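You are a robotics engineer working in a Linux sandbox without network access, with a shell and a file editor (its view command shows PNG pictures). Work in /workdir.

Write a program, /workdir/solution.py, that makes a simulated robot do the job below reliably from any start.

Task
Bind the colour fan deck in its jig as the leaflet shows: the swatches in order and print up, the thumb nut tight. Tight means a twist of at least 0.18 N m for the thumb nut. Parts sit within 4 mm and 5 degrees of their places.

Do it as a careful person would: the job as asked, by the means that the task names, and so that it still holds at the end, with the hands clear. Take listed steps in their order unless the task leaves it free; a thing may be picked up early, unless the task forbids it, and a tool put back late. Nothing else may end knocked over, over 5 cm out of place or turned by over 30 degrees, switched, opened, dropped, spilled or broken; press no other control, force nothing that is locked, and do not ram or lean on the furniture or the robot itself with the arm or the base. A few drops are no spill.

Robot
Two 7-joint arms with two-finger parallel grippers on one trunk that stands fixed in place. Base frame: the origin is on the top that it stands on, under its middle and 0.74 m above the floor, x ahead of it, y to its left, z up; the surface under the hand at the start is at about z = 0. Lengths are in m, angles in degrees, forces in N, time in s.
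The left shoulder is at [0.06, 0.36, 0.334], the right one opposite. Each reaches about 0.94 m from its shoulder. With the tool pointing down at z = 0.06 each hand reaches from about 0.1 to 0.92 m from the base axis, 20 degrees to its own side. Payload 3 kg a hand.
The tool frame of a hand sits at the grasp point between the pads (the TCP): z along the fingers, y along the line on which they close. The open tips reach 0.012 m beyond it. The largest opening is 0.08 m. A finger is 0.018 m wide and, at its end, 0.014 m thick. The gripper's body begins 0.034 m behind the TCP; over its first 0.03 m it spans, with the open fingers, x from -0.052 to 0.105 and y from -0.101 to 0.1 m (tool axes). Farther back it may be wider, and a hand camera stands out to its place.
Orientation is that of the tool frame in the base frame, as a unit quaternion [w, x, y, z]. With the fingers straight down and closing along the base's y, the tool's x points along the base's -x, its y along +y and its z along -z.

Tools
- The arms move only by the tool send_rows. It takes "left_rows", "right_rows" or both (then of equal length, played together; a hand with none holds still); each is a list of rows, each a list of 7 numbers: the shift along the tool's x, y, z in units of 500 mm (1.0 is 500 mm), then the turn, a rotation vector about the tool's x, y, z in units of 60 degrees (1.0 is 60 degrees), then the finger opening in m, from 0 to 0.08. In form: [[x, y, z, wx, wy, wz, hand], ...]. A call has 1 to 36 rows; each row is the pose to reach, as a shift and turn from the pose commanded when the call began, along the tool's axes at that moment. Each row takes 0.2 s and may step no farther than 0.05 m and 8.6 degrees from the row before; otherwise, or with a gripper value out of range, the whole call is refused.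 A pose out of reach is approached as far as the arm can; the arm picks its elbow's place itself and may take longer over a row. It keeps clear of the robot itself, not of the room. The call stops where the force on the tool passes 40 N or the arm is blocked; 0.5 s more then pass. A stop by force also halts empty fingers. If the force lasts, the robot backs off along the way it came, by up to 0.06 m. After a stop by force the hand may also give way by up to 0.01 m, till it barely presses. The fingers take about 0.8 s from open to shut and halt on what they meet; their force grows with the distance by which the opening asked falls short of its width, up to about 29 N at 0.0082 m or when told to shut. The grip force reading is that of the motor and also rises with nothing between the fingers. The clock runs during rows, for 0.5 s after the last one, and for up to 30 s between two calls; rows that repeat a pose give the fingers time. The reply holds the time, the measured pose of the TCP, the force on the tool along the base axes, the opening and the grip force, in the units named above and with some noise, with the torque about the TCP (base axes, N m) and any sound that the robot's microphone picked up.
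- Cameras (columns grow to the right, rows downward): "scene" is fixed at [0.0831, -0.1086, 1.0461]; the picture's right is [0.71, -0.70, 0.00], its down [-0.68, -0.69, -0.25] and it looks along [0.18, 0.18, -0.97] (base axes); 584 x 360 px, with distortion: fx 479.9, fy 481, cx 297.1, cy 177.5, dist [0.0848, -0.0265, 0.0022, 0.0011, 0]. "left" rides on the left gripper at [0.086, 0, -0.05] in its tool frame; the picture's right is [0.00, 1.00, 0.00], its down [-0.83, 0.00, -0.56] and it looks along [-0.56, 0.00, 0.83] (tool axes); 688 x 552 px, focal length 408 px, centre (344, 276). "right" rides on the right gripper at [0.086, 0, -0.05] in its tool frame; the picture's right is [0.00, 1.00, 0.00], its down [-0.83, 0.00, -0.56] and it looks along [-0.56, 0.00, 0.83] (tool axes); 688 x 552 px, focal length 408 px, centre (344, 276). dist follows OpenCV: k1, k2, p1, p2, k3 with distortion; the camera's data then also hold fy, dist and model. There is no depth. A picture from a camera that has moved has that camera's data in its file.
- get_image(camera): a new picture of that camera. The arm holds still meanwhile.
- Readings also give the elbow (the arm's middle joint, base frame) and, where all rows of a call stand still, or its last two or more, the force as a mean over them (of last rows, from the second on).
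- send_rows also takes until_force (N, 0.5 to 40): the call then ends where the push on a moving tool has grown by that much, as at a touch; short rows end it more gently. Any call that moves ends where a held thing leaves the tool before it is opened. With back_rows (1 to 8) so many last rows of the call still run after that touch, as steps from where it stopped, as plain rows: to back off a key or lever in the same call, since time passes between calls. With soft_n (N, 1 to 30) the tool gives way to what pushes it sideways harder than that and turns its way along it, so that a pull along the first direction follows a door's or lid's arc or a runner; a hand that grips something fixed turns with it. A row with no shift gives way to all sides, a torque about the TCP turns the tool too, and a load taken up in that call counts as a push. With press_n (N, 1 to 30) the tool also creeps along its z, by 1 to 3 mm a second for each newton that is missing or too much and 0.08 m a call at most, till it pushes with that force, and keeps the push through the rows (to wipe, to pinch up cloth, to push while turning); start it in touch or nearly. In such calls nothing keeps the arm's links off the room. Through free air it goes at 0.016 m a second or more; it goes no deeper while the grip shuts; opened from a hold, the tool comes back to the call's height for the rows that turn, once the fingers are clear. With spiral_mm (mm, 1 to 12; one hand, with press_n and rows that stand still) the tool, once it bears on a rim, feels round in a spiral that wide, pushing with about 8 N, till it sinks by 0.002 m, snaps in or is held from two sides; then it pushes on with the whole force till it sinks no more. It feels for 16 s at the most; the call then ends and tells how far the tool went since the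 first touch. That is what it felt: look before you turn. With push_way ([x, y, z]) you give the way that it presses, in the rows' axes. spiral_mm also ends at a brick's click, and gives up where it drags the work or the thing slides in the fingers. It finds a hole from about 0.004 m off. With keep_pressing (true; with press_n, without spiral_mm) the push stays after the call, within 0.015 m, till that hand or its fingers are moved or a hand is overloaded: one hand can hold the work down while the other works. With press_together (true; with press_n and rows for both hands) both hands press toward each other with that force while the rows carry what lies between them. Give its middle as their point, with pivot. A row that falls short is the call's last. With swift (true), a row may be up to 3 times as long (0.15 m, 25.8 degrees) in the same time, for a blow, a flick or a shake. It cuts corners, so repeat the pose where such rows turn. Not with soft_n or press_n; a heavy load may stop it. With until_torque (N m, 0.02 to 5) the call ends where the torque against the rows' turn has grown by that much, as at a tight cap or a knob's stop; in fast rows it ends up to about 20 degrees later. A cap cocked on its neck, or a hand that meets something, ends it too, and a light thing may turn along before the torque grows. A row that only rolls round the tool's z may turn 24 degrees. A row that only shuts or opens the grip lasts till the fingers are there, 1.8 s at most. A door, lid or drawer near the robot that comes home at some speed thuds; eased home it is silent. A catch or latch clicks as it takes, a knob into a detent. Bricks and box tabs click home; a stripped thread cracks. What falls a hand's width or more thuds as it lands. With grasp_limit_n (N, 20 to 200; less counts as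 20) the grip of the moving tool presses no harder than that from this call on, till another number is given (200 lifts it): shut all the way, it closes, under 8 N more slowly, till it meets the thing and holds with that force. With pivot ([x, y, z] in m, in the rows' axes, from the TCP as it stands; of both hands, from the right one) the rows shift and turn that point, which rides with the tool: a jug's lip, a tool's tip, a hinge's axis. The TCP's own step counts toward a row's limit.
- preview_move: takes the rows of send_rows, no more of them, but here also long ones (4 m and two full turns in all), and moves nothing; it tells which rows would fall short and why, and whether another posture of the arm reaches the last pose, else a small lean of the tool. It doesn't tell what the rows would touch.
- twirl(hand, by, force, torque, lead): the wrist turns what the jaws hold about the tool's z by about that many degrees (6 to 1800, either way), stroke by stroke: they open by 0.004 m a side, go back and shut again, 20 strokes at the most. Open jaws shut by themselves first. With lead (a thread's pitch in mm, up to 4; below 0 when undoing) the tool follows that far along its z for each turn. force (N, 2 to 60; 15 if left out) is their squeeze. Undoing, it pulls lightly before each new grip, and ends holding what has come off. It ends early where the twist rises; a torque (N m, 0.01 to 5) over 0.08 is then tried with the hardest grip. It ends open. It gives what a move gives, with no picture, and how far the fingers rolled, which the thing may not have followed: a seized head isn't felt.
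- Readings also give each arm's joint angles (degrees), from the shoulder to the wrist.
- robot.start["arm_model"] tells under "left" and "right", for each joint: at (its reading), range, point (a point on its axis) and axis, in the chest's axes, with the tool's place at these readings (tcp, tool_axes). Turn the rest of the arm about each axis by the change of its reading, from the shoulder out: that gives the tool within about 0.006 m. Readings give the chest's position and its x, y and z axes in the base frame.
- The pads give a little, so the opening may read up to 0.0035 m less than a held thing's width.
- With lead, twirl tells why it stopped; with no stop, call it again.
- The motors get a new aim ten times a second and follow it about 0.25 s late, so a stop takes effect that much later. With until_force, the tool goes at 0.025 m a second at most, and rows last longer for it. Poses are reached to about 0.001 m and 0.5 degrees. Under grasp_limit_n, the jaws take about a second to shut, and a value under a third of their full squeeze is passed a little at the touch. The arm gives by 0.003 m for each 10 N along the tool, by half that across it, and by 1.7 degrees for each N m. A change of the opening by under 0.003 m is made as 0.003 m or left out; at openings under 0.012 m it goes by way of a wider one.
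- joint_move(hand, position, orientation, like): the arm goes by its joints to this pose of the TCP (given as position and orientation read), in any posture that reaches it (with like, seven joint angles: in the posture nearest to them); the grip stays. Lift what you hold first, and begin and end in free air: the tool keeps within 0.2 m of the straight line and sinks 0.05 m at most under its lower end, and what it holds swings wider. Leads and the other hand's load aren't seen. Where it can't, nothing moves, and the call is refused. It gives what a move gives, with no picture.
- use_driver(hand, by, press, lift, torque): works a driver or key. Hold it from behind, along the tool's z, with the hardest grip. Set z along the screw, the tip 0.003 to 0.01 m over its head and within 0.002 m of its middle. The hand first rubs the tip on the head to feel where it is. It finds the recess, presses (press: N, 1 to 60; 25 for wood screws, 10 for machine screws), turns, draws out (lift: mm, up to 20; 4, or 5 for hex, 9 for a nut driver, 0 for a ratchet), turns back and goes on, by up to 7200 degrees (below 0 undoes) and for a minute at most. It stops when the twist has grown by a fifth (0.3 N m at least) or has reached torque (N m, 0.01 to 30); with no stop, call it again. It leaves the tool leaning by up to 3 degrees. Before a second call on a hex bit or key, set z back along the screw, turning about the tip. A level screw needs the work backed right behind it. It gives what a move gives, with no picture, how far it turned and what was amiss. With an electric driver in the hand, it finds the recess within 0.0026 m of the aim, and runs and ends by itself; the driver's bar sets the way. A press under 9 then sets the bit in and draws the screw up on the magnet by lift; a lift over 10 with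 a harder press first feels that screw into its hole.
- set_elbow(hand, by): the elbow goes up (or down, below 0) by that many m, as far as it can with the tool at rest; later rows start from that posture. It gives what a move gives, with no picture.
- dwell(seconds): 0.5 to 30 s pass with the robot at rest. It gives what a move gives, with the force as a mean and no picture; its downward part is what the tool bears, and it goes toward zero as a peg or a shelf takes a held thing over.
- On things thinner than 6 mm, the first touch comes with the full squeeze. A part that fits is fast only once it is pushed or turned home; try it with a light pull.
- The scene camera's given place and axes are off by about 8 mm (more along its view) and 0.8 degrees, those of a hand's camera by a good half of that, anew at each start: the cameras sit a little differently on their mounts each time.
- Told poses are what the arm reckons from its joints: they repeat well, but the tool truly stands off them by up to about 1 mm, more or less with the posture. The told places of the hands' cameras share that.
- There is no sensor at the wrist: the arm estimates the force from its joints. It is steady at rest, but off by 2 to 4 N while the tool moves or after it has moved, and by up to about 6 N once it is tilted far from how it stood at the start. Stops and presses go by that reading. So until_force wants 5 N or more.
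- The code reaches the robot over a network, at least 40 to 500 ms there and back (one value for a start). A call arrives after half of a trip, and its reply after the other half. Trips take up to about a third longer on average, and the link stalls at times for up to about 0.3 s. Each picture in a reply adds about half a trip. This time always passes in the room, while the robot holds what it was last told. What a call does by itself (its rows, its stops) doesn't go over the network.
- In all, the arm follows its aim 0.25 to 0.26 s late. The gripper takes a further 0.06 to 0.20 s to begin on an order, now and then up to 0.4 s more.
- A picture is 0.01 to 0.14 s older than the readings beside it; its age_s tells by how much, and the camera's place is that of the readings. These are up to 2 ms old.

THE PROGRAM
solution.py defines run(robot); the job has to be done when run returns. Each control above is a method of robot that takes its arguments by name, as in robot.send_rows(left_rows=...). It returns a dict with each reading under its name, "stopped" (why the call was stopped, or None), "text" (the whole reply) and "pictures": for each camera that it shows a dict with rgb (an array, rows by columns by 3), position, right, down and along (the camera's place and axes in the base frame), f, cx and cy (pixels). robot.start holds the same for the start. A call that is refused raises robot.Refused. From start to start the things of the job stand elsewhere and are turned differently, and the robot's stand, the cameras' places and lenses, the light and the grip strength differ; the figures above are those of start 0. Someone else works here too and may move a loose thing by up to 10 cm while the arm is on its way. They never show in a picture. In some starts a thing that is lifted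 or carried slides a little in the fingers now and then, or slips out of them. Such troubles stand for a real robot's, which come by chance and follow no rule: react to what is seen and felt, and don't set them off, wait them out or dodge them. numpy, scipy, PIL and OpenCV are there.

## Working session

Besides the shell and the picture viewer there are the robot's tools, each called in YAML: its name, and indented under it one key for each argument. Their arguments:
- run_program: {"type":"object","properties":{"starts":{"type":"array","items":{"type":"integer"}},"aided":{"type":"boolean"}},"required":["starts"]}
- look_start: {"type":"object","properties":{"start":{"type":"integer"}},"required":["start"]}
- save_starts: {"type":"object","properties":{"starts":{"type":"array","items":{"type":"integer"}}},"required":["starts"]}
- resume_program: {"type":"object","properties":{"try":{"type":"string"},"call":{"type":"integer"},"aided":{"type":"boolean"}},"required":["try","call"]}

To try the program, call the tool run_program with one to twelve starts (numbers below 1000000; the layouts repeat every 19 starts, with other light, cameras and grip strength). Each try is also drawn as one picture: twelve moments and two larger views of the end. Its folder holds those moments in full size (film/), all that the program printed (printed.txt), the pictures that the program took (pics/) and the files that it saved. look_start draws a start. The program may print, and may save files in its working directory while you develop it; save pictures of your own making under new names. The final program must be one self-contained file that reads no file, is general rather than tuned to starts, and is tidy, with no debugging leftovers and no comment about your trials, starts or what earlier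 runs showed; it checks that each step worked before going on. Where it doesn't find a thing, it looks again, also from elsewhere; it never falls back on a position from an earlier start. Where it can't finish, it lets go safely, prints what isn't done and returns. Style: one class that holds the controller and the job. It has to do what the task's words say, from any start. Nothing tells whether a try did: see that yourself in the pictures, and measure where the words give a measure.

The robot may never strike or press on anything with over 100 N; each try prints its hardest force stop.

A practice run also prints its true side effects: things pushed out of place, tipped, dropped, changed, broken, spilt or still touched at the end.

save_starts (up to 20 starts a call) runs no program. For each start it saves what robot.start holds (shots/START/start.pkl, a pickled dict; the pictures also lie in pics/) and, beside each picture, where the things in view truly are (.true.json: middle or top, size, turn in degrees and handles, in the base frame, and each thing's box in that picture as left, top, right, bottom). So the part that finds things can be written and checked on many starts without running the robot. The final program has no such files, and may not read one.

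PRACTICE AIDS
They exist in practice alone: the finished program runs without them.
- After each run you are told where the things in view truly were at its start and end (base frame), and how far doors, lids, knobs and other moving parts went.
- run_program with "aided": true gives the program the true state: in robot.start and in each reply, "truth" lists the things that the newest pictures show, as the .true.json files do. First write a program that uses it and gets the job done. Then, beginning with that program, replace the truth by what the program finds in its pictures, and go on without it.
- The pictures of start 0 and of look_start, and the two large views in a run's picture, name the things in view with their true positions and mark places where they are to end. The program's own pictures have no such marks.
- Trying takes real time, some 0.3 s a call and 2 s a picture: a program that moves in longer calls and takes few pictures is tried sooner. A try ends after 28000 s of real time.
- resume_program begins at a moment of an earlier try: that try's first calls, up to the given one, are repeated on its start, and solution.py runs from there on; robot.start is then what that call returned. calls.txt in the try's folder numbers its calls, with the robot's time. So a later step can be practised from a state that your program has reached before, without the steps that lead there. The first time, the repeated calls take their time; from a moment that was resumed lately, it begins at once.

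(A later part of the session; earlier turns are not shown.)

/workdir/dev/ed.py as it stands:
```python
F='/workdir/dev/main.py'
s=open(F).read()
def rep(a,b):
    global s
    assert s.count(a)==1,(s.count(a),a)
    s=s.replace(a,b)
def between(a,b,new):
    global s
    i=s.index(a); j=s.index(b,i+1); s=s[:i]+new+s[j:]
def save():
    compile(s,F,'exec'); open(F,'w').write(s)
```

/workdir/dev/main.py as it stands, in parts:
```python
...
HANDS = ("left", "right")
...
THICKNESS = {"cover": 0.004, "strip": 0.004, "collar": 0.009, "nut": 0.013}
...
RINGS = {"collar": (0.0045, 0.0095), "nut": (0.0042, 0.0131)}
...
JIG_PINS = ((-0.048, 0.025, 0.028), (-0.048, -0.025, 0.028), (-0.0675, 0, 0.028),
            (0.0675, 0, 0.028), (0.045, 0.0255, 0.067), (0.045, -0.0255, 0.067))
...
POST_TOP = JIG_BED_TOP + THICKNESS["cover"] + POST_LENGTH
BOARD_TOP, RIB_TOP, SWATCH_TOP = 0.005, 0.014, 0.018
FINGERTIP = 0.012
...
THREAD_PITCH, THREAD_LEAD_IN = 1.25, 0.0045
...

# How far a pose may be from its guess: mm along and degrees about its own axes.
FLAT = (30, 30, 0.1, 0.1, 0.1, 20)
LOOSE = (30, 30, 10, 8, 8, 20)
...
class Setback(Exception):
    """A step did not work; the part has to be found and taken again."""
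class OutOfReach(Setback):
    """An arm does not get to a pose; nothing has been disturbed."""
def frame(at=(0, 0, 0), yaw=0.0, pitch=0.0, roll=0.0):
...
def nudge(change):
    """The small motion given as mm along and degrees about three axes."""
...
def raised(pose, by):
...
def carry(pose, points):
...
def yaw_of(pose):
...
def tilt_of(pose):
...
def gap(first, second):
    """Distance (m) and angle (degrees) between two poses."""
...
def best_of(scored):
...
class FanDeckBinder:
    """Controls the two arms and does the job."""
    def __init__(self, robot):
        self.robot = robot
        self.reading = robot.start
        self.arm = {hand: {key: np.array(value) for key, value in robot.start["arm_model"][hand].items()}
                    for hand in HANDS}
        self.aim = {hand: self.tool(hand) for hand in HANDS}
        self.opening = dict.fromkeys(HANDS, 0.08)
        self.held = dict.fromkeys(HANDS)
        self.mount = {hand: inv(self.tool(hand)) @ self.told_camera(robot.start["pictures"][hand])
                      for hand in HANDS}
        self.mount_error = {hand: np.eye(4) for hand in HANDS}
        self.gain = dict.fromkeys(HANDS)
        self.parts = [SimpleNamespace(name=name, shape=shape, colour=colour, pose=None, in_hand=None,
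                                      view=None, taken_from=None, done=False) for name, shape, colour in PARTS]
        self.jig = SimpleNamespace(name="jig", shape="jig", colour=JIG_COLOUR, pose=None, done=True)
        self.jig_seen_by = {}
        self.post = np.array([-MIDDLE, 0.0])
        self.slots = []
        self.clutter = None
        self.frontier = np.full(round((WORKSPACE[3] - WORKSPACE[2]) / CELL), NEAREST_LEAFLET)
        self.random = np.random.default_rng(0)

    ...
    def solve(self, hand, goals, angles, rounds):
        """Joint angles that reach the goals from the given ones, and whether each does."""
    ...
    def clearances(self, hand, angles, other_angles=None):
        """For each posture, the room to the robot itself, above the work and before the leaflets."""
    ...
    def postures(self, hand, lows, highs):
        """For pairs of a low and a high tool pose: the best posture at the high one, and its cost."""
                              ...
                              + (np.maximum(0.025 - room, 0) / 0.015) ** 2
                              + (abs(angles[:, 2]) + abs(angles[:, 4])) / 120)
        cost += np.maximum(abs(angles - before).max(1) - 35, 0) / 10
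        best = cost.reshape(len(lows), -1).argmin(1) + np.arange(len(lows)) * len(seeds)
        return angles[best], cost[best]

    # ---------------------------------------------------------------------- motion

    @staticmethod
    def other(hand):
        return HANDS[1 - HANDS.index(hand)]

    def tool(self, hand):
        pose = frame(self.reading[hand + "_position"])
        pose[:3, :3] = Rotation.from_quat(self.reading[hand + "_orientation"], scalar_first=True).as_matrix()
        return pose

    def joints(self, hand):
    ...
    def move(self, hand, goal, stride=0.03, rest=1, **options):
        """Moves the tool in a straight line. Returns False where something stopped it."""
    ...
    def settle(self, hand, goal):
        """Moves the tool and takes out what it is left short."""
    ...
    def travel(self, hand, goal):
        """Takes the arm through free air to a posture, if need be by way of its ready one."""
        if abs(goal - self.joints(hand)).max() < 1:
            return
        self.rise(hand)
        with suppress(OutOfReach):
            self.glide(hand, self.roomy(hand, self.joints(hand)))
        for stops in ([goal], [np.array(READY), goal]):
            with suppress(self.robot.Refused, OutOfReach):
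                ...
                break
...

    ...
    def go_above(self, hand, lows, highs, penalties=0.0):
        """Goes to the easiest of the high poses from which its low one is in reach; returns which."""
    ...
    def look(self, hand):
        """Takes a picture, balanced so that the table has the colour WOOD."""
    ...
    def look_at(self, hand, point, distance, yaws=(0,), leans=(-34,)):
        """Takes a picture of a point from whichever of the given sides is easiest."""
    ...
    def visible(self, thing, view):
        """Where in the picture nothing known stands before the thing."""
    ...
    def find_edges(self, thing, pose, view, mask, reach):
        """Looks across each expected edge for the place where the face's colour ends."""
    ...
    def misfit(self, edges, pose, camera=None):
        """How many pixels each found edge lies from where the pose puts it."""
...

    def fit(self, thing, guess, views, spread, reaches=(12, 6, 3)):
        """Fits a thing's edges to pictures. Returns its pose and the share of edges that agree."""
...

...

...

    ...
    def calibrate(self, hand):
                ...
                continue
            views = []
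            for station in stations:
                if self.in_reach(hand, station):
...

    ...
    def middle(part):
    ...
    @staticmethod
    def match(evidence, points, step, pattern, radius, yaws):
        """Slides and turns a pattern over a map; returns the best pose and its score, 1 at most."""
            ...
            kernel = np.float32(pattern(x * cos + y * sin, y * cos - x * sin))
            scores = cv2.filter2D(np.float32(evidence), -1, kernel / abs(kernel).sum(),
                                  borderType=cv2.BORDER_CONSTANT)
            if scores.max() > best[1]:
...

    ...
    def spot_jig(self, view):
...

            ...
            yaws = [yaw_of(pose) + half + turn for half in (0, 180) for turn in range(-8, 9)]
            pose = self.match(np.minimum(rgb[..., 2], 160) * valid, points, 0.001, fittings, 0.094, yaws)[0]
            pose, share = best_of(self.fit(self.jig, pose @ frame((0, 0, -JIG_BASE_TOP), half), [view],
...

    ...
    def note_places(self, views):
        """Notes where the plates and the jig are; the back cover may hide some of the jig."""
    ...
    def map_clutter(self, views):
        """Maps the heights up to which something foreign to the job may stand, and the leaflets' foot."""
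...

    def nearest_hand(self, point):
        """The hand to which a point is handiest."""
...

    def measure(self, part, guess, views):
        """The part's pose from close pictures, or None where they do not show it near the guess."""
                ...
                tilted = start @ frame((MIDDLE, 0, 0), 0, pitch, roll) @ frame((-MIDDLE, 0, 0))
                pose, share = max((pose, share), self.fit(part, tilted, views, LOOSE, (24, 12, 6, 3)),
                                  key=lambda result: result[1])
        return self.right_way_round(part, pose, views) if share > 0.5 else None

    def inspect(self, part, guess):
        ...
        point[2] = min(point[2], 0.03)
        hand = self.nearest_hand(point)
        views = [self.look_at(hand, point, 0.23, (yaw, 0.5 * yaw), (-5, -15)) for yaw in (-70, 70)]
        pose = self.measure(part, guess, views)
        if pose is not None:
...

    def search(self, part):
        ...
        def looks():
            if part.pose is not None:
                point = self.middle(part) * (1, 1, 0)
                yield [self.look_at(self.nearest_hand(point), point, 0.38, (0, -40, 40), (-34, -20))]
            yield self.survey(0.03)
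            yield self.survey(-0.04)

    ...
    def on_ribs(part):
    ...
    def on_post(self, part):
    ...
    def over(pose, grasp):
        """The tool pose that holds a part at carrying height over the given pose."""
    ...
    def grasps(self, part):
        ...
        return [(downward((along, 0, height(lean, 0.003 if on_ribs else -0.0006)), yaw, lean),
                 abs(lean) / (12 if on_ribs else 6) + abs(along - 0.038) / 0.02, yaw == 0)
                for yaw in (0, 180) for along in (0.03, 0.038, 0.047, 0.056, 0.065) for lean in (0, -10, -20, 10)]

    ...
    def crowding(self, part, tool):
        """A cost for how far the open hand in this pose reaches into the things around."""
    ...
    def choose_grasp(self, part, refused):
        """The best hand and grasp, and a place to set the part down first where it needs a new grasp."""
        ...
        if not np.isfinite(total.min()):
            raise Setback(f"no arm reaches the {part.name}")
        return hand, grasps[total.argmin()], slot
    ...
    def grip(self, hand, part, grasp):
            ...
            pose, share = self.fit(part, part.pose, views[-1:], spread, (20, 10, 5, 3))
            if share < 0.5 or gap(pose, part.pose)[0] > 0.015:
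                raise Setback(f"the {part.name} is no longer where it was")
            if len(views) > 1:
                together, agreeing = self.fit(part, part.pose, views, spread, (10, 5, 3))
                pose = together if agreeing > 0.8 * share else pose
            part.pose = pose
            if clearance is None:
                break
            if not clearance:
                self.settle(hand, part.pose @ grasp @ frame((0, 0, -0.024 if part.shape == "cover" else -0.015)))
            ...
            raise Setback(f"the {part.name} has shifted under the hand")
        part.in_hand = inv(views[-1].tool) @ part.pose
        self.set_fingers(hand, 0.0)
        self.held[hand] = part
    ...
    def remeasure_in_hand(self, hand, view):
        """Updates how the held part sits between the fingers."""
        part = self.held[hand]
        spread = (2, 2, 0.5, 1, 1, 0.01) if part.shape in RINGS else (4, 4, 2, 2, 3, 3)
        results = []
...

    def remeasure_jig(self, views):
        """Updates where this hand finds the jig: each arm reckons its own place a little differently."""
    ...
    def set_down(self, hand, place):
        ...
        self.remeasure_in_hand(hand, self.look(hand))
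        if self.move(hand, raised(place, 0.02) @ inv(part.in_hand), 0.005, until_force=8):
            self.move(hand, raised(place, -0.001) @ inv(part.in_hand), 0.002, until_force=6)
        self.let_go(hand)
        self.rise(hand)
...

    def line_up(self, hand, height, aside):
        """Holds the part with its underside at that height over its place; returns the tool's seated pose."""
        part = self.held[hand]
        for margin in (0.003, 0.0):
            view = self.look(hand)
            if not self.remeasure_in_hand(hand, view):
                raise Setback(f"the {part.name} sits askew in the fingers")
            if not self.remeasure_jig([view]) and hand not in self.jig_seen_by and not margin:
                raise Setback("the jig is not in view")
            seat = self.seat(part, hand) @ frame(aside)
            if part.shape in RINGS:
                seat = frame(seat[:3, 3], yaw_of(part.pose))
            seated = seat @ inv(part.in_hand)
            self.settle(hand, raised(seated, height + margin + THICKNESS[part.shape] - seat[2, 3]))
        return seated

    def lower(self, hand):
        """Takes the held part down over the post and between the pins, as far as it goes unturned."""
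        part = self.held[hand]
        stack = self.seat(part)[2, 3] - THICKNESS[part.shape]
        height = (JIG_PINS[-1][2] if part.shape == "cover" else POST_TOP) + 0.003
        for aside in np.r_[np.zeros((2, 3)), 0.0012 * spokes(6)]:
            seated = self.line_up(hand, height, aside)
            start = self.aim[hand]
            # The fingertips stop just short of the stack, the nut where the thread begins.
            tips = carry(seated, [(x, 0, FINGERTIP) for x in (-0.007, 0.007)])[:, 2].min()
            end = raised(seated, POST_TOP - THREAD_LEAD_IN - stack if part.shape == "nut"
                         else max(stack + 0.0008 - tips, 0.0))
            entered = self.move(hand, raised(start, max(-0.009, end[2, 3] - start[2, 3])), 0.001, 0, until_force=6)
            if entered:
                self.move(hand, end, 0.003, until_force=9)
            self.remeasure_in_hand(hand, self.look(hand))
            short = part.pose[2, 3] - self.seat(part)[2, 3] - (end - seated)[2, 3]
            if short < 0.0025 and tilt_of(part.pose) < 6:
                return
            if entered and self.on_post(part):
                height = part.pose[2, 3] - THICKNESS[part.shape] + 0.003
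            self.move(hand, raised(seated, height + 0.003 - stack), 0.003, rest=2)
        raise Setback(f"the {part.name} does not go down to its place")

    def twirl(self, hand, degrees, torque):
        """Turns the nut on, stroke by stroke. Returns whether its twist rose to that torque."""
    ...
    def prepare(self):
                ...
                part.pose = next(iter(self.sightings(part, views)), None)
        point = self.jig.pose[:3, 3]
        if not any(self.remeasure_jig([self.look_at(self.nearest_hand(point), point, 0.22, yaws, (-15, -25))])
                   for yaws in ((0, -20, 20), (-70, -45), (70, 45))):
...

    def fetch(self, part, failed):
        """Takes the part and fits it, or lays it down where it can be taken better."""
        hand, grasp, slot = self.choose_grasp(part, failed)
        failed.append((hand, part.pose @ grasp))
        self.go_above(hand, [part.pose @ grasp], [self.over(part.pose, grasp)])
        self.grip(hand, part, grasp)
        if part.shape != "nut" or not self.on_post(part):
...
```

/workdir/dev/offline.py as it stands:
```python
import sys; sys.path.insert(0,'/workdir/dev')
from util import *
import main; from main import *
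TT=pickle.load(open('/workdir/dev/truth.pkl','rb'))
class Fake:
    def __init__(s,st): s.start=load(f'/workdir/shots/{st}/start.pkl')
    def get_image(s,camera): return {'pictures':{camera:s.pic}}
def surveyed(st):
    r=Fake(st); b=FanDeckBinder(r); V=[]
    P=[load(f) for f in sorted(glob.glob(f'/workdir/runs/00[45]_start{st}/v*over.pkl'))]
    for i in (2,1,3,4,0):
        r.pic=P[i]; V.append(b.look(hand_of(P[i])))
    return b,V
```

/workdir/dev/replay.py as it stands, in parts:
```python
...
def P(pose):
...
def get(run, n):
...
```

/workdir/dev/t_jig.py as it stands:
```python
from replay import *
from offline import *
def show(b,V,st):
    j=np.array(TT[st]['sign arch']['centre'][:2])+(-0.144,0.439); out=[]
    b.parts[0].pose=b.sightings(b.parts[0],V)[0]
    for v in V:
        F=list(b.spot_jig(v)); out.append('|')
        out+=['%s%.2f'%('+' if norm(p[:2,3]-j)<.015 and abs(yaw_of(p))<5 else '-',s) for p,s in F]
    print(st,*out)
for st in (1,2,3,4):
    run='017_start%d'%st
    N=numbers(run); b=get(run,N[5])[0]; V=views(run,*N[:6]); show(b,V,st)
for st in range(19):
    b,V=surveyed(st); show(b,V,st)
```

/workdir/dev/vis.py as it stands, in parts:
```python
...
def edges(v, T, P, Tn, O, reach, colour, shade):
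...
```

View /tmp/a.png

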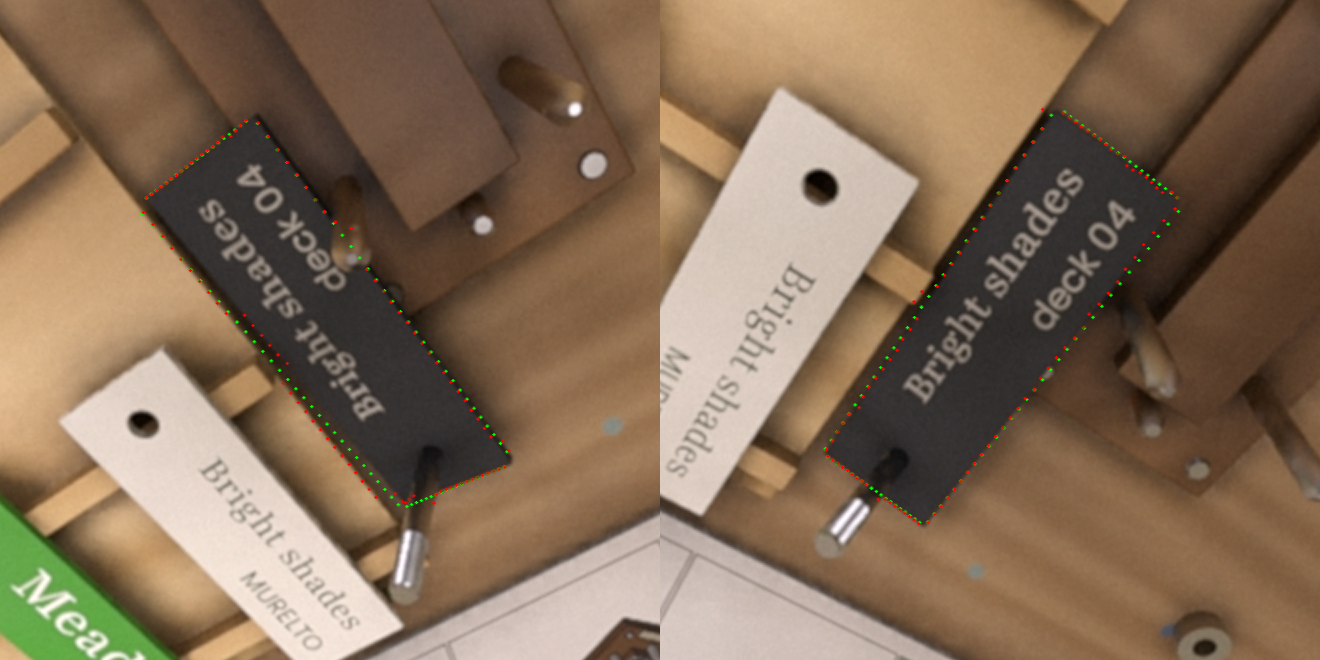

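```bash
cd /workdir/dev; python3 - <<'EOF'
from ed import *
rep("def match(evidence, points, step, pattern, radius, yaws):","def match(evidence, points, step, pattern, radius, yaws, allowed=1):")
rep('''            scores = cv2.filter2D(np.float32(evidence), -1, kernel / abs(kernel).sum(),
                                  borderType=cv2.BORDER_CONSTANT)''','''            scores = allowed * cv2.filter2D(np.float32(evidence), -1, kernel / abs(kernel).sum(),
                                            borderType=cv2.BORDER_CONSTANT)''')
rep('''points, 0.001, fittings, 0.094, yaws)[0]''','''points, 0.001, fittings, 0.094, yaws,
                              norm(points - pose[:3, 3], axis=2) < 0.025)[0]''')
between('''    def fit(self''','''    @staticmethod
    def minimise''','''    def fit(self, thing, guess, views, spread, reaches=(12, 6, 3), about=None):
        """Fits a thing's edges to pictures. Returns its pose and the share of edges that agree."""
        masks = [self.visible(thing, view) for view in views]
        about, change = guess if about is None else about, np.zeros(6)
        offset = inv(about) @ guess

        def errors(trial):
            pose = about @ nudge(trial) @ offset
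            return np.concatenate([self.misfit(edges, pose) for edges in found] + [trial / spread])

        for reach in reaches:
            found = [self.find_edges(thing, about @ nudge(change) @ offset, view, mask, reach)
                     for view, mask in zip(views, masks)]
            found = [edges for edges in found if edges is not None]
            if sum(len(edges.points) for edges in found) < 16:
                return guess, 0.0
            change = self.minimise(errors, change, reach / 5)
        agreeing = (abs(errors(change)[:-6]) < 1.2).sum()
        return about @ nudge(change) @ offset, agreeing / sum(edges.expected for edges in found)

''')
rep('''            if share < 0.5 or gap(pose, part.pose)[0] > 0.015:
                raise Setback(f"the {part.name} is no longer where it was")
            if len(views) > 1:
                together, agreeing = self.fit(part, part.pose, views, spread, (10, 5, 3))
                pose = together if agreeing > 0.8 * share else pose
            part.pose = pose
''','''            if len(views) > 1:
                together, agreeing = self.fit(part, part.pose, views, spread, (10, 5, 3))
                pose = together if agreeing > 0.8 * share else pose
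            if share < 0.5 or gap(pose, part.pose)[0] > 0.015 or (on_ribs and pose[2, 3] < RIB_TOP):
                raise Setback(f"the {part.name} is no longer where it was")
            part.pose = pose
''')
rep('''        views = []
        for clearance in''','''        views, on_ribs = [], self.on_ribs(part)
        for clearance in''')
between('''        spread = (2, 2, 0.5, 1, 1, 0.01) if part.shape in RINGS''','''    def remeasure_jig''','''        spread = (2, 1, 0.5, 1, 2, 0.01) if part.shape in RINGS else (2, 1, 1.5, 1, 4, 3)
        results = []
        for pitch, reach in [(0, 12)] + [(pitch, 50) for pitch in (0, 12, -12, 24, -24, 40, -40)]:
            guess = view.tool @ frame(pitch=pitch) @ part.in_hand
            pose, share = self.fit(part, guess, [view], spread, np.geomspace(reach, 3, 4).round(), view.tool)
            results.append((pose, share - abs(pitch) / 200))
            if share > 0.85:
                break
        pose, share = best_of(results)
        if share > 0.4:
            part.pose, part.in_hand = pose, inv(view.tool) @ pose
        return share > 0.4

''')
rep('''                pose, share = max((pose, share), self.fit(part, tilted, views, LOOSE, (24, 12, 6, 3)),
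                                  key=lambda result: result[1])''','''                pose, share = best_of([(pose, share), self.fit(part, tilted, views, LOOSE, (24, 12, 6, 3))])''')
save()
EOF
sed -i 's/^for st in range(19)/for st in (5,)/; s/^for st in (1,2,3,4)/for st in (2,)/' t_jig.py; python3 t_jig.py; cat > t_hand.py <<'EOF'
from replay import *
import re
for run in sys.argv[1:]:
    log=open(f'/workdir/runs/{run}/log.txt').read()
    seen=set()
    for m in re.finditer(r'fit ([a-z ]+) v\[(\d+)\].*\n  in hand (.*)',log):
        n=int(m.group(2)); 
        if m.group(1) in seen and 'back' not in m.group(1): continue
        seen.add(m.group(1)); b,v=get(run,n); p=b.held[v.hand]; before=p.in_hand
        old=FanDeckBinder.fit; R=[]
        def f(s,*a): o=old(s,*a); R.append(round(float(o[1]),2)); return o
        FanDeckBinder.fit=f; ok=b.remeasure_in_hand(v.hand,v); FanDeckBinder.fit=old
        print(run[-6:],n,p.name[:6],P(before),'->',P(p.in_hand),R,'tilt %.0f true %d'%(tilt_of(p.pose),b.T[p.name]['tilt']), ((b.middle(p)-b.T[p.name]['centre'])*1000).round(1))
EOF
python3 t_hand.py 017_start1 017_start3 017_start4
```

```text
2 | | | | +1.38 | | +1.57
5 | +1.72 | +1.52 | | +1.16 |
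start1 91 back c [-32.6 0.8 37.3 | 142.6 34.2 157.8] -> [-32.6 1.2 36.1 | 142.0 35.4 156.9] [0.89] tilt 2 true 2 [  0.4   0.9 -26.8]
start1 93 back c [-32.4 1.2 36.0 | 142.1 35.1 157.1] -> [-32.1 1.2 35.6 | 141.8 35.5 156.7] [0.93] tilt 1 true 3 [ -0.3   1.4 -26.2]
start1 97 back c [-32.1 1.2 35.6 | 141.7 35.6 156.6] -> [-32.7 1.8 35.2 | 140.9 36.1 156.2] [0.96] tilt 1 true 2 [ -0.1   1.4 -25.9]
start1 119 purple [37.9 -0.0 4.8 | -179.8 -0.2 -179.3] -> [38.0 1.1 4.8 | -179.8 -0.3 -179.9] [0.98] tilt 0 true 1 [0.1 0.6 2.3]
start1 221 blue s [-63.2 1.9 17.3 | 0.2 10.2 -179.7] -> [-45.4 5.4 45.6 | -3.3 38.8 179.5] [0.0, 0.18, 0.25, 0.0, 0.53, 0.0, 0.51, 0.0] tilt 29 true 23 [-5.5  2.5  0.8]
start1 278 teal s [36.1 -0.0 13.0 | -180.0 9.9 -179.8] -> [36.0 0.3 13.0 | -179.9 9.8 -180.0] [0.94] tilt 0 true 0 [0.2 0.1 2.1]
start1 306 green  [37.4 -0.5 5.2 | 179.9 -0.2 179.9] -> [37.3 1.1 5.4 | -179.8 -0.4 179.9] [1.0] tilt 0 true 0 [0.4 1.1 1.7]
start1 356 yellow [36.6 -0.1 15.2 | -180.0 9.3 -179.8] -> [36.9 0.4 13.7 | -179.9 6.7 179.8] [0.82, 0.87] tilt 2 true 2 [-0.1  0.5  1.4]
start1 384 orange [37.6 -0.5 9.7 | 180.0 0.2 179.8] -> [37.4 1.0 9.9 | -179.9 -0.1 -179.9] [0.97] tilt 0 true 0 [-0.5  0.7  1.7]
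start3 115 back c [-16.7 2.2 45.4 | -179.6 19.4 179.8] -> [-15.3 1.5 45.9 | 179.3 18.9 179.3] [1.0] tilt 1 true 1 [  1.4   0.6 -28.6]
start3 117 back c [-15.4 1.5 45.9 | 179.0 20.5 179.8] -> [-15.4 1.4 45.9 | 179.3 20.6 179.8] [1.0] tilt 0 true 0 [  0.4   0.8 -26.9]
start3 121 back c [-15.4 1.4 45.9 | 179.3 20.7 179.8] -> [-15.7 1.5 46.0 | 179.3 20.7 179.8] [0.69, 0.69, 0.69, 0.67, 0.62, 0.0, 0.41, 0.0] tilt 0 true 1 [  1.3   0.8 -27.1]
start3 143 purple [38.2 -0.7 5.1 | 180.0 0.0 -180.0] -> [38.1 1.6 5.1 | -179.4 -0.1 -179.7] [0.98] tilt 0 true 0 [0.5 0.7 1.6]
start3 169 blue s [38.3 0.2 5.2 | -179.8 -0.2 -179.7] -> [38.2 1.4 5.4 | -179.8 -0.3 -179.9] [0.98] tilt 0 true 0 [-0.3  1.5  1.6]
start3 197 teal s [29.8 -0.7 5.1 | -179.7 -0.2 179.9] -> [29.8 0.0 5.1 | -179.8 -0.3 179.8] [0.98] tilt 0 true 0 [1.1 0.2 1. ]
start3 225 green  [37.9 0.7 4.2 | -179.9 -0.1 180.0] -> [37.7 1.5 4.5 | -179.7 -0.2 -180.0] [1.0] tilt 0 true 0 [0.2 0.9 1.5]
start3 250 yellow [50.5 -0.2 26.7 | 179.7 20.4 -179.7] -> [50.3 1.1 27.1 | 179.9 20.5 -179.3] [0.86] tilt 0 true 1 [-0.   0.9  2.3]
start3 304 orange [37.8 -0.4 5.6 | 179.9 0.2 179.9] -> [37.3 1.5 6.4 | -179.6 0.2 -179.5] [0.92] tilt 1 true 1 [-0.1  1.4  1.7]
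start3 363 red sw [37.3 2.2 4.4 | -179.9 -0.3 -179.9] -> [36.9 1.3 4.7 | -179.9 -0.5 -179.9] [1.0] tilt 0 true 0 [0.4 1.  1.7]
start3 391 pink s [36.3 0.2 13.3 | 179.8 10.2 179.8] -> [36.1 0.0 12.8 | -179.9 5.4 -179.9] [1.0] tilt 5 true 5 [0.6 0.3 2.3]
start3 418 front  [38.0 0.0 5.0 | -180.0 0.0 -179.6] -> [38.1 1.4 4.7 | -179.7 -0.2 -179.7] [0.98] tilt 0 true 0 [0.  0.6 2.4]
start3 454 spacer [-0.4 0.5 4.3 | -179.8 -0.1 -179.8] -> [-0.5 1.3 4.3 | -179.8 -1.0 -179.8] [1.0] tilt 1 true 1 [0.6 1.6 4.7]
start3 488 thumb  [-0.5 -0.5 0.9 | -165.0 -0.3 -180.0] -> [-0.6 -0.1 1.0 | -165.0 -0.7 180.0] [1.0] tilt 0 true 1 [0.  0.6 6.6]
start4 88 back c [0.7 -0.6 48.9 | 179.8 -0.2 -179.8] -> [1.3 -0.3 51.5 | 179.9 1.9 -180.0] [0.96] tilt 2 true 2 [  0.5  -0.2 -26.6]
start4 90 back c [1.3 -0.2 51.6 | 179.9 1.9 179.6] -> [1.3 -0.2 51.4 | 179.9 1.9 179.8] [0.96] tilt 0 true 0 [  0.1  -0.1 -25.8]
start4 94 back c [1.3 -0.3 51.4 | 179.9 1.9 -179.9] -> [-1.4 -0.2 51.8 | 179.8 3.0 -179.8] [0.79, 0.74, 0.56, 0.74, 0.34, 0.0, 0.4, 0.0] tilt 1 true 0 [  2.9  -0.4 -26.1]
start4 116 purple [38.1 0.1 5.3 | -179.8 0.2 -179.9] -> [37.9 -0.0 5.3 | -179.9 -0.0 179.4] [0.96] tilt 1 true 1 [ 0.6 -0.7  1.5]
start4 144 blue s [56.5 -0.2 4.8 | 179.9 0.1 -179.8] -> [56.6 -0.1 4.8 | 179.9 -0.1 179.7] [0.96] tilt 0 true 1 [0.5 0.2 2. ]
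start4 171 teal s [37.8 -0.4 5.7 | 180.0 0.1 180.0] -> [37.7 -0.2 5.8 | 180.0 -0.0 179.9] [0.98] tilt 0 true 0 [ 0.  -0.5  1.5]
start4 196 green  [38.5 -0.2 5.8 | -180.0 -0.1 -179.5] -> [38.2 -0.1 4.9 | -180.0 -0.2 -179.9] [0.98] tilt 1 true 0 [-0.2 -0.3  2.2]
start4 221 yellow [38.2 0.2 5.3 | -179.9 0.3 -180.0] -> [38.1 -0.1 5.5 | 180.0 0.3 179.3] [0.94] tilt 1 true 0 [ 0.4 -0.2  1.7]
start4 246 orange [37.8 0.1 8.3 | 180.0 -0.1 -179.8] -> [37.8 -0.1 8.5 | 179.9 -0.3 179.6] [0.97] tilt 1 true 0 [0.4 0.1 1.6]
start4 273 red sw [36.8 -0.8 4.9 | -179.9 0.1 179.9] -> [36.5 0.0 5.2 | -179.9 -0.0 179.9] [0.98] tilt 0 true 0 [0.9 0.7 1.5]
start4 301 pink s [38.1 0.5 5.0 | -179.9 -0.1 179.9] -> [38.2 -0.2 4.9 | 179.9 -0.4 179.8] [0.94] tilt 1 true 0 [ 0.3 -0.8  1.9]
start4 326 front  [37.6 -0.2 5.1 | -179.9 -0.1 -179.8] -> [37.7 -0.1 4.9 | -179.9 -0.5 -179.9] [0.98] tilt 0 true 0 [-0.4  0.3  1.6]
start4 360 spacer [0.4 -0.2 4.3 | 164.9 0.2 -179.9] -> [0.4 -0.0 4.3 | 164.9 -0.2 179.9] [0.94] tilt 0 true 0 [0.5 0.4 4.8]
start4 395 thumb  [-0.6 -0.5 1.2 | -89.9 -0.8 -179.7] -> [0.2 -0.2 1.3 | -89.8 -1.4 -180.0] [1.0] tilt 1 true 1 [-1.  -0.6  7.6]
```

```bash
cd /workdir/dev; python3 - <<'EOF'
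from ed import *
between('''    def nearest_hand''','''    def measure''','''    def views_of(self, point, distance, sides, count):
        """That many pictures of a point, from the first sides that the handier arm can look from."""
        for hand in sorted(HANDS, key=lambda hand: abs(norm(point[:2] - self.arm[hand]["point"][0, :2]) - 0.52)):
            views = []
            for yaws, leans in sides:
                with suppress(OutOfReach):
                    views.append(self.look_at(hand, point, distance, yaws, leans))
                if len(views) == count:
                    return views
        raise OutOfReach("neither camera gets a view")

''')
rep('''        hand = self.nearest_hand(point)
        views = [self.look_at(hand, point, 0.23, (yaw, 0.5 * yaw), (-5, -15)) for yaw in (-70, 70)]
''','''        views = self.views_of(point, 0.23, [((yaw, 0.6 * yaw), (-5, -15)) for yaw in (-70, 70, 180, -180, 0)], 2)
''')
rep('''                point = self.middle(part) * (1, 1, 0)
                yield [self.look_at(self.nearest_hand(point), point, 0.38, (0, -40, 40), (-34, -20))]
''','''                with suppress(OutOfReach):
                    yield self.views_of(self.middle(part) * (1, 1, 0), 0.38, [((0, -40, 40), (-34, -20))], 1)
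''')
between('''        point = self.jig.pose[:3, 3]
        if not any''','''    def fetch''','''        for yaws in ((0, -20, 20), (-70, -45), (70, 45)):
            with suppress(OutOfReach):
                if self.remeasure_jig(self.views_of(self.jig.pose[:3, 3], 0.22, [(yaws, (-15, -25))], 1)):
                    return

''')
rep('''        hand, grasp, slot = self.choose_grasp(part, failed)
        failed.append((hand, part.pose @ grasp))
        self.go_above(hand, [part.pose @ grasp], [self.over(part.pose, grasp)])
''','''        for _ in range(8):
            hand, grasp, slot = self.choose_grasp(part, failed)
            failed.append((hand, part.pose @ grasp))
            with suppress(OutOfReach):
                self.go_above(hand, [part.pose @ grasp], [self.over(part.pose, grasp)])
                break
        else:
            raise OutOfReach(f"no arm gets at the {part.name}")
''')
rep('''            raise Setback(f"no arm reaches the {part.name}")''','''            raise OutOfReach(f"no arm reaches the {part.name}")''')
rep('''        if self.move(hand, raised(place, 0.02) @ inv(part.in_hand), 0.005, until_force=8):
            self.move(hand, raised(place, -0.001) @ inv(part.in_hand), 0.002, until_force=6)
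''','''        tool = place @ inv(part.in_hand)
        if self.pivoted(part):
            # Such a part is levelled by what it is laid on.
            tool = place @ part.grasp
        if self.move(hand, raised(tool, 0.004), 0.004, until_force=14):
            self.move(hand, raised(tool, -0.001), 0.001, until_force=6)
''')
rep('''    def remeasure_jig''','''    @staticmethod
    def pivoted(part):
        """Whether the part has tilted between the fingers by more than the wrist can make up for."""
        return tilt_of(part.grasp @ part.in_hand) > 13

    def remeasure_jig''')
rep("pose=None, in_hand=None,","pose=None, in_hand=None, grasp=None,")
rep("        part.in_hand = inv(views[-1].tool) @ part.pose\n","        part.in_hand, part.grasp = inv(views[-1].tool) @ part.pose, grasp\n")
between('''    def line_up''','''    def twirl''','''    def line_up(self, hand, height, aside):
        """Holds the part with its underside at that height over its place; returns the tool's seated pose."""
        part, view = self.held[hand], self.look(hand)
        if not self.remeasure_in_hand(hand, view) or self.pivoted(part):
            raise Setback(f"the {part.name} sits askew in the fingers")
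        self.remeasure_jig([view])
        seat = self.seat(part, hand)
        if part.shape in RINGS:
            seat = frame(seat[:3, 3], yaw_of(part.pose))
        seated = frame(carry(frame(yaw=yaw_of(view.tool)), aside)) @ seat @ inv(part.in_hand)
        self.settle(hand, raised(seated, height + THICKNESS[part.shape] - seat[2, 3]))
        return seated

    def lower(self, hand):
        """Takes the held part down over the post and between the pins, as far as it goes unturned."""
        part = self.held[hand]
        stack = self.seat(part)[2, 3] - THICKNESS[part.shape]
        height = (JIG_PINS[-1][2] if part.shape == "cover" else POST_TOP) + 0.003
        self.line_up(hand, height + 0.003, np.zeros(3))
        for aside in PROBES:
            seated = self.line_up(hand, height, np.r_[aside, 0] / 1000)
            start = self.aim[hand]
            # The fingertips stop just short of the stack, the nut where the thread begins.
            tips = carry(seated, [(x, 0, FINGERTIP) for x in (-0.007, 0.007)])[:, 2].min()
            end = raised(seated, POST_TOP - THREAD_LEAD_IN - stack if part.shape == "nut"
                         else max(stack + 0.0008 - tips, 0.0))
            entered = self.move(hand, raised(start, max(-0.009, end[2, 3] - start[2, 3])), 0.001, 0,
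                                until_force=10 if part.shape in RINGS else 6)
            if entered:
                self.move(hand, end, 0.003, until_force=9)
            self.remeasure_in_hand(hand, self.look(hand))
            short = part.pose[2, 3] - self.seat(part)[2, 3] - (end - seated)[2, 3]
            if short < 0.0025 and tilt_of(part.pose) < 6:
                return
            if entered and self.on_post(part):
                height = part.pose[2, 3] - THICKNESS[part.shape] + 0.003
            self.move(hand, raised(seated, height + 0.003 - stack), 0.003, rest=2)
        raise Setback(f"the {part.name} does not go down to its place")

''')
rep('''# How far a pose may be''','''# Offsets (mm) at which a part is offered to the post in turn; the camera is least sure along its own side.
PROBES = ((0, 0), (1.4, 0), (-1.4, 0), (0, 0), (2.8, 0), (-2.8, 0),
          *product((0.7, -0.7, 2.1, -2.1), (1.2, -1.2)), (4, 0), (-4, 0), (0, 2.4), (0, -2.4))

# How far a pose may be''')
rep('''for lean in (0, -10, -20, 10)]''','''for lean in (0, -10, -20, -35, 10)]''')
rep("abs(along - 0.038) / 0.02, yaw == 0)","abs(along - 0.042) / 0.02, yaw == 0 and lean > -30)")
rep("for along in (0.03, 0.038, 0.047, 0.056, 0.065)","for along in (0.024, 0.033, 0.042, 0.052, 0.062, 0.074)\n               ")
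save()
EOF
cat > t_grasp.py <<'EOF'
from replay import *
from offline import *
import time
for st in map(int,sys.argv[1:]):
    b,V=surveyed(st); b.note_places(V); b.map_clutter(V); T=TT[st]; out=[]
    for p in b.parts[-2:]:
        if p.name in T: p.pose=frame(np.r_[T[p.name]['centre'][:2],T[p.name]['foot_top_z'][1]])
    for p in b.parts:
        if p.pose is None: continue
        t=time.time()
        try:
            h,g,slot=b.choose_grasp(p,[])
            q,c=b.postures(h,[p.pose@g],[b.over(p.pose,g)]); ql=b.solve(h,(p.pose@g)[None],q,20)[0]
            cl=b.clearances(h,ql)[0]; q2,c2=b.postures(h,[b.seat(p)@g],[b.over(b.seat(p),g)])
            if c[0]>1.5 or slot is not None or cl[2]<0 or (c2[0]>1.5 and p.shape not in RINGS): out.append('%s:%s %s c%.1f/%.1f room%d ahead%d crowd%.1f %s'%(p.name[:5],h[0],P(g),c[0],c2[0],cl[0]*1000,cl[2]*1000,b.crowding(p,p.pose@g),'SLOT' if slot is not None else ''))
        except Setback as e: out.append(str(e).upper())
        if b.on_ribs(p): b.slots.append(p.pose)
        p.pose=b.seat(p); p.done=True
    print(st,'\n   '.join(out))
EOF
(python3 t_grasp.py 0 1 2 3 4 5 6 7 8 9 > /tmp/g1.txt &  python3 t_grasp.py 10 11 12 13 14 15 16 17 18 > /tmp/g2.txt; wait); cat /tmp/g1.txt /tmp/g2.txt
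```

```text
0 
1 blue :l [74.0 0.0 6.7 | 180.0 -20.0 180.0] c2.9/0.2 room0 ahead154 crowd2.3 
   thumb:r [0.0 0.0 0.5 | -0.0 0.0 180.0] c2.0/4.1 room195 ahead-14 crowd18.3 
2 teal :l [42.0 0.0 6.7 | 180.0 -20.0 180.0] c2.3/1.2 room96 ahead233 crowd0.0 
   yello:l [74.0 0.0 6.7 | 180.0 -20.0 180.0] c1.8/0.2 room72 ahead171 crowd0.0 
   space:r [0.0 0.0 4.5 | 30.0 0.0 180.0] c2.0/0.0 room3 ahead195 crowd1.1 
3 
4 thumb:r [0.0 0.0 0.5 | -105.0 0.0 180.0] c2.5/0.0 room205 ahead-22 crowd29.3 
5 
6 
7 thumb:l [0.0 0.0 2.4 | -90.0 -32.0 -180.0] c6.6/1.1 room-13 ahead265 crowd44.5 SLOT
8 space:r [0.0 0.0 4.5 | -60.0 0.0 180.0] c4.9/0.0 room-8 ahead323 crowd15.3 
9 back :l [0.0 0.0 50.0 | -150.0 -40.0 -180.0] c5.6/0.5 room-8 ahead285 crowd31.9 
10 back :l [0.0 0.0 50.0 | 180.0 -40.0 180.0] c5.5/0.3 room-8 ahead252 crowd25.0 
   thumb:r [0.0 0.0 2.4 | -0.0 -32.0 180.0] c4.3/2.7 room218 ahead-17 crowd19.9 SLOT
11 
12 
13 
14 thumb:l [0.0 0.0 0.5 | 105.0 0.0 180.0] c1.4/0.0 room212 ahead-5 crowd18.1 
15 red s:l [24.0 0.0 6.8 | -0.0 -35.0 180.0] c2.0/0.9 room5 ahead298 crowd30.9 SLOT
16 
17 NO ARM REACHES THE THUMB NUT
18 
```

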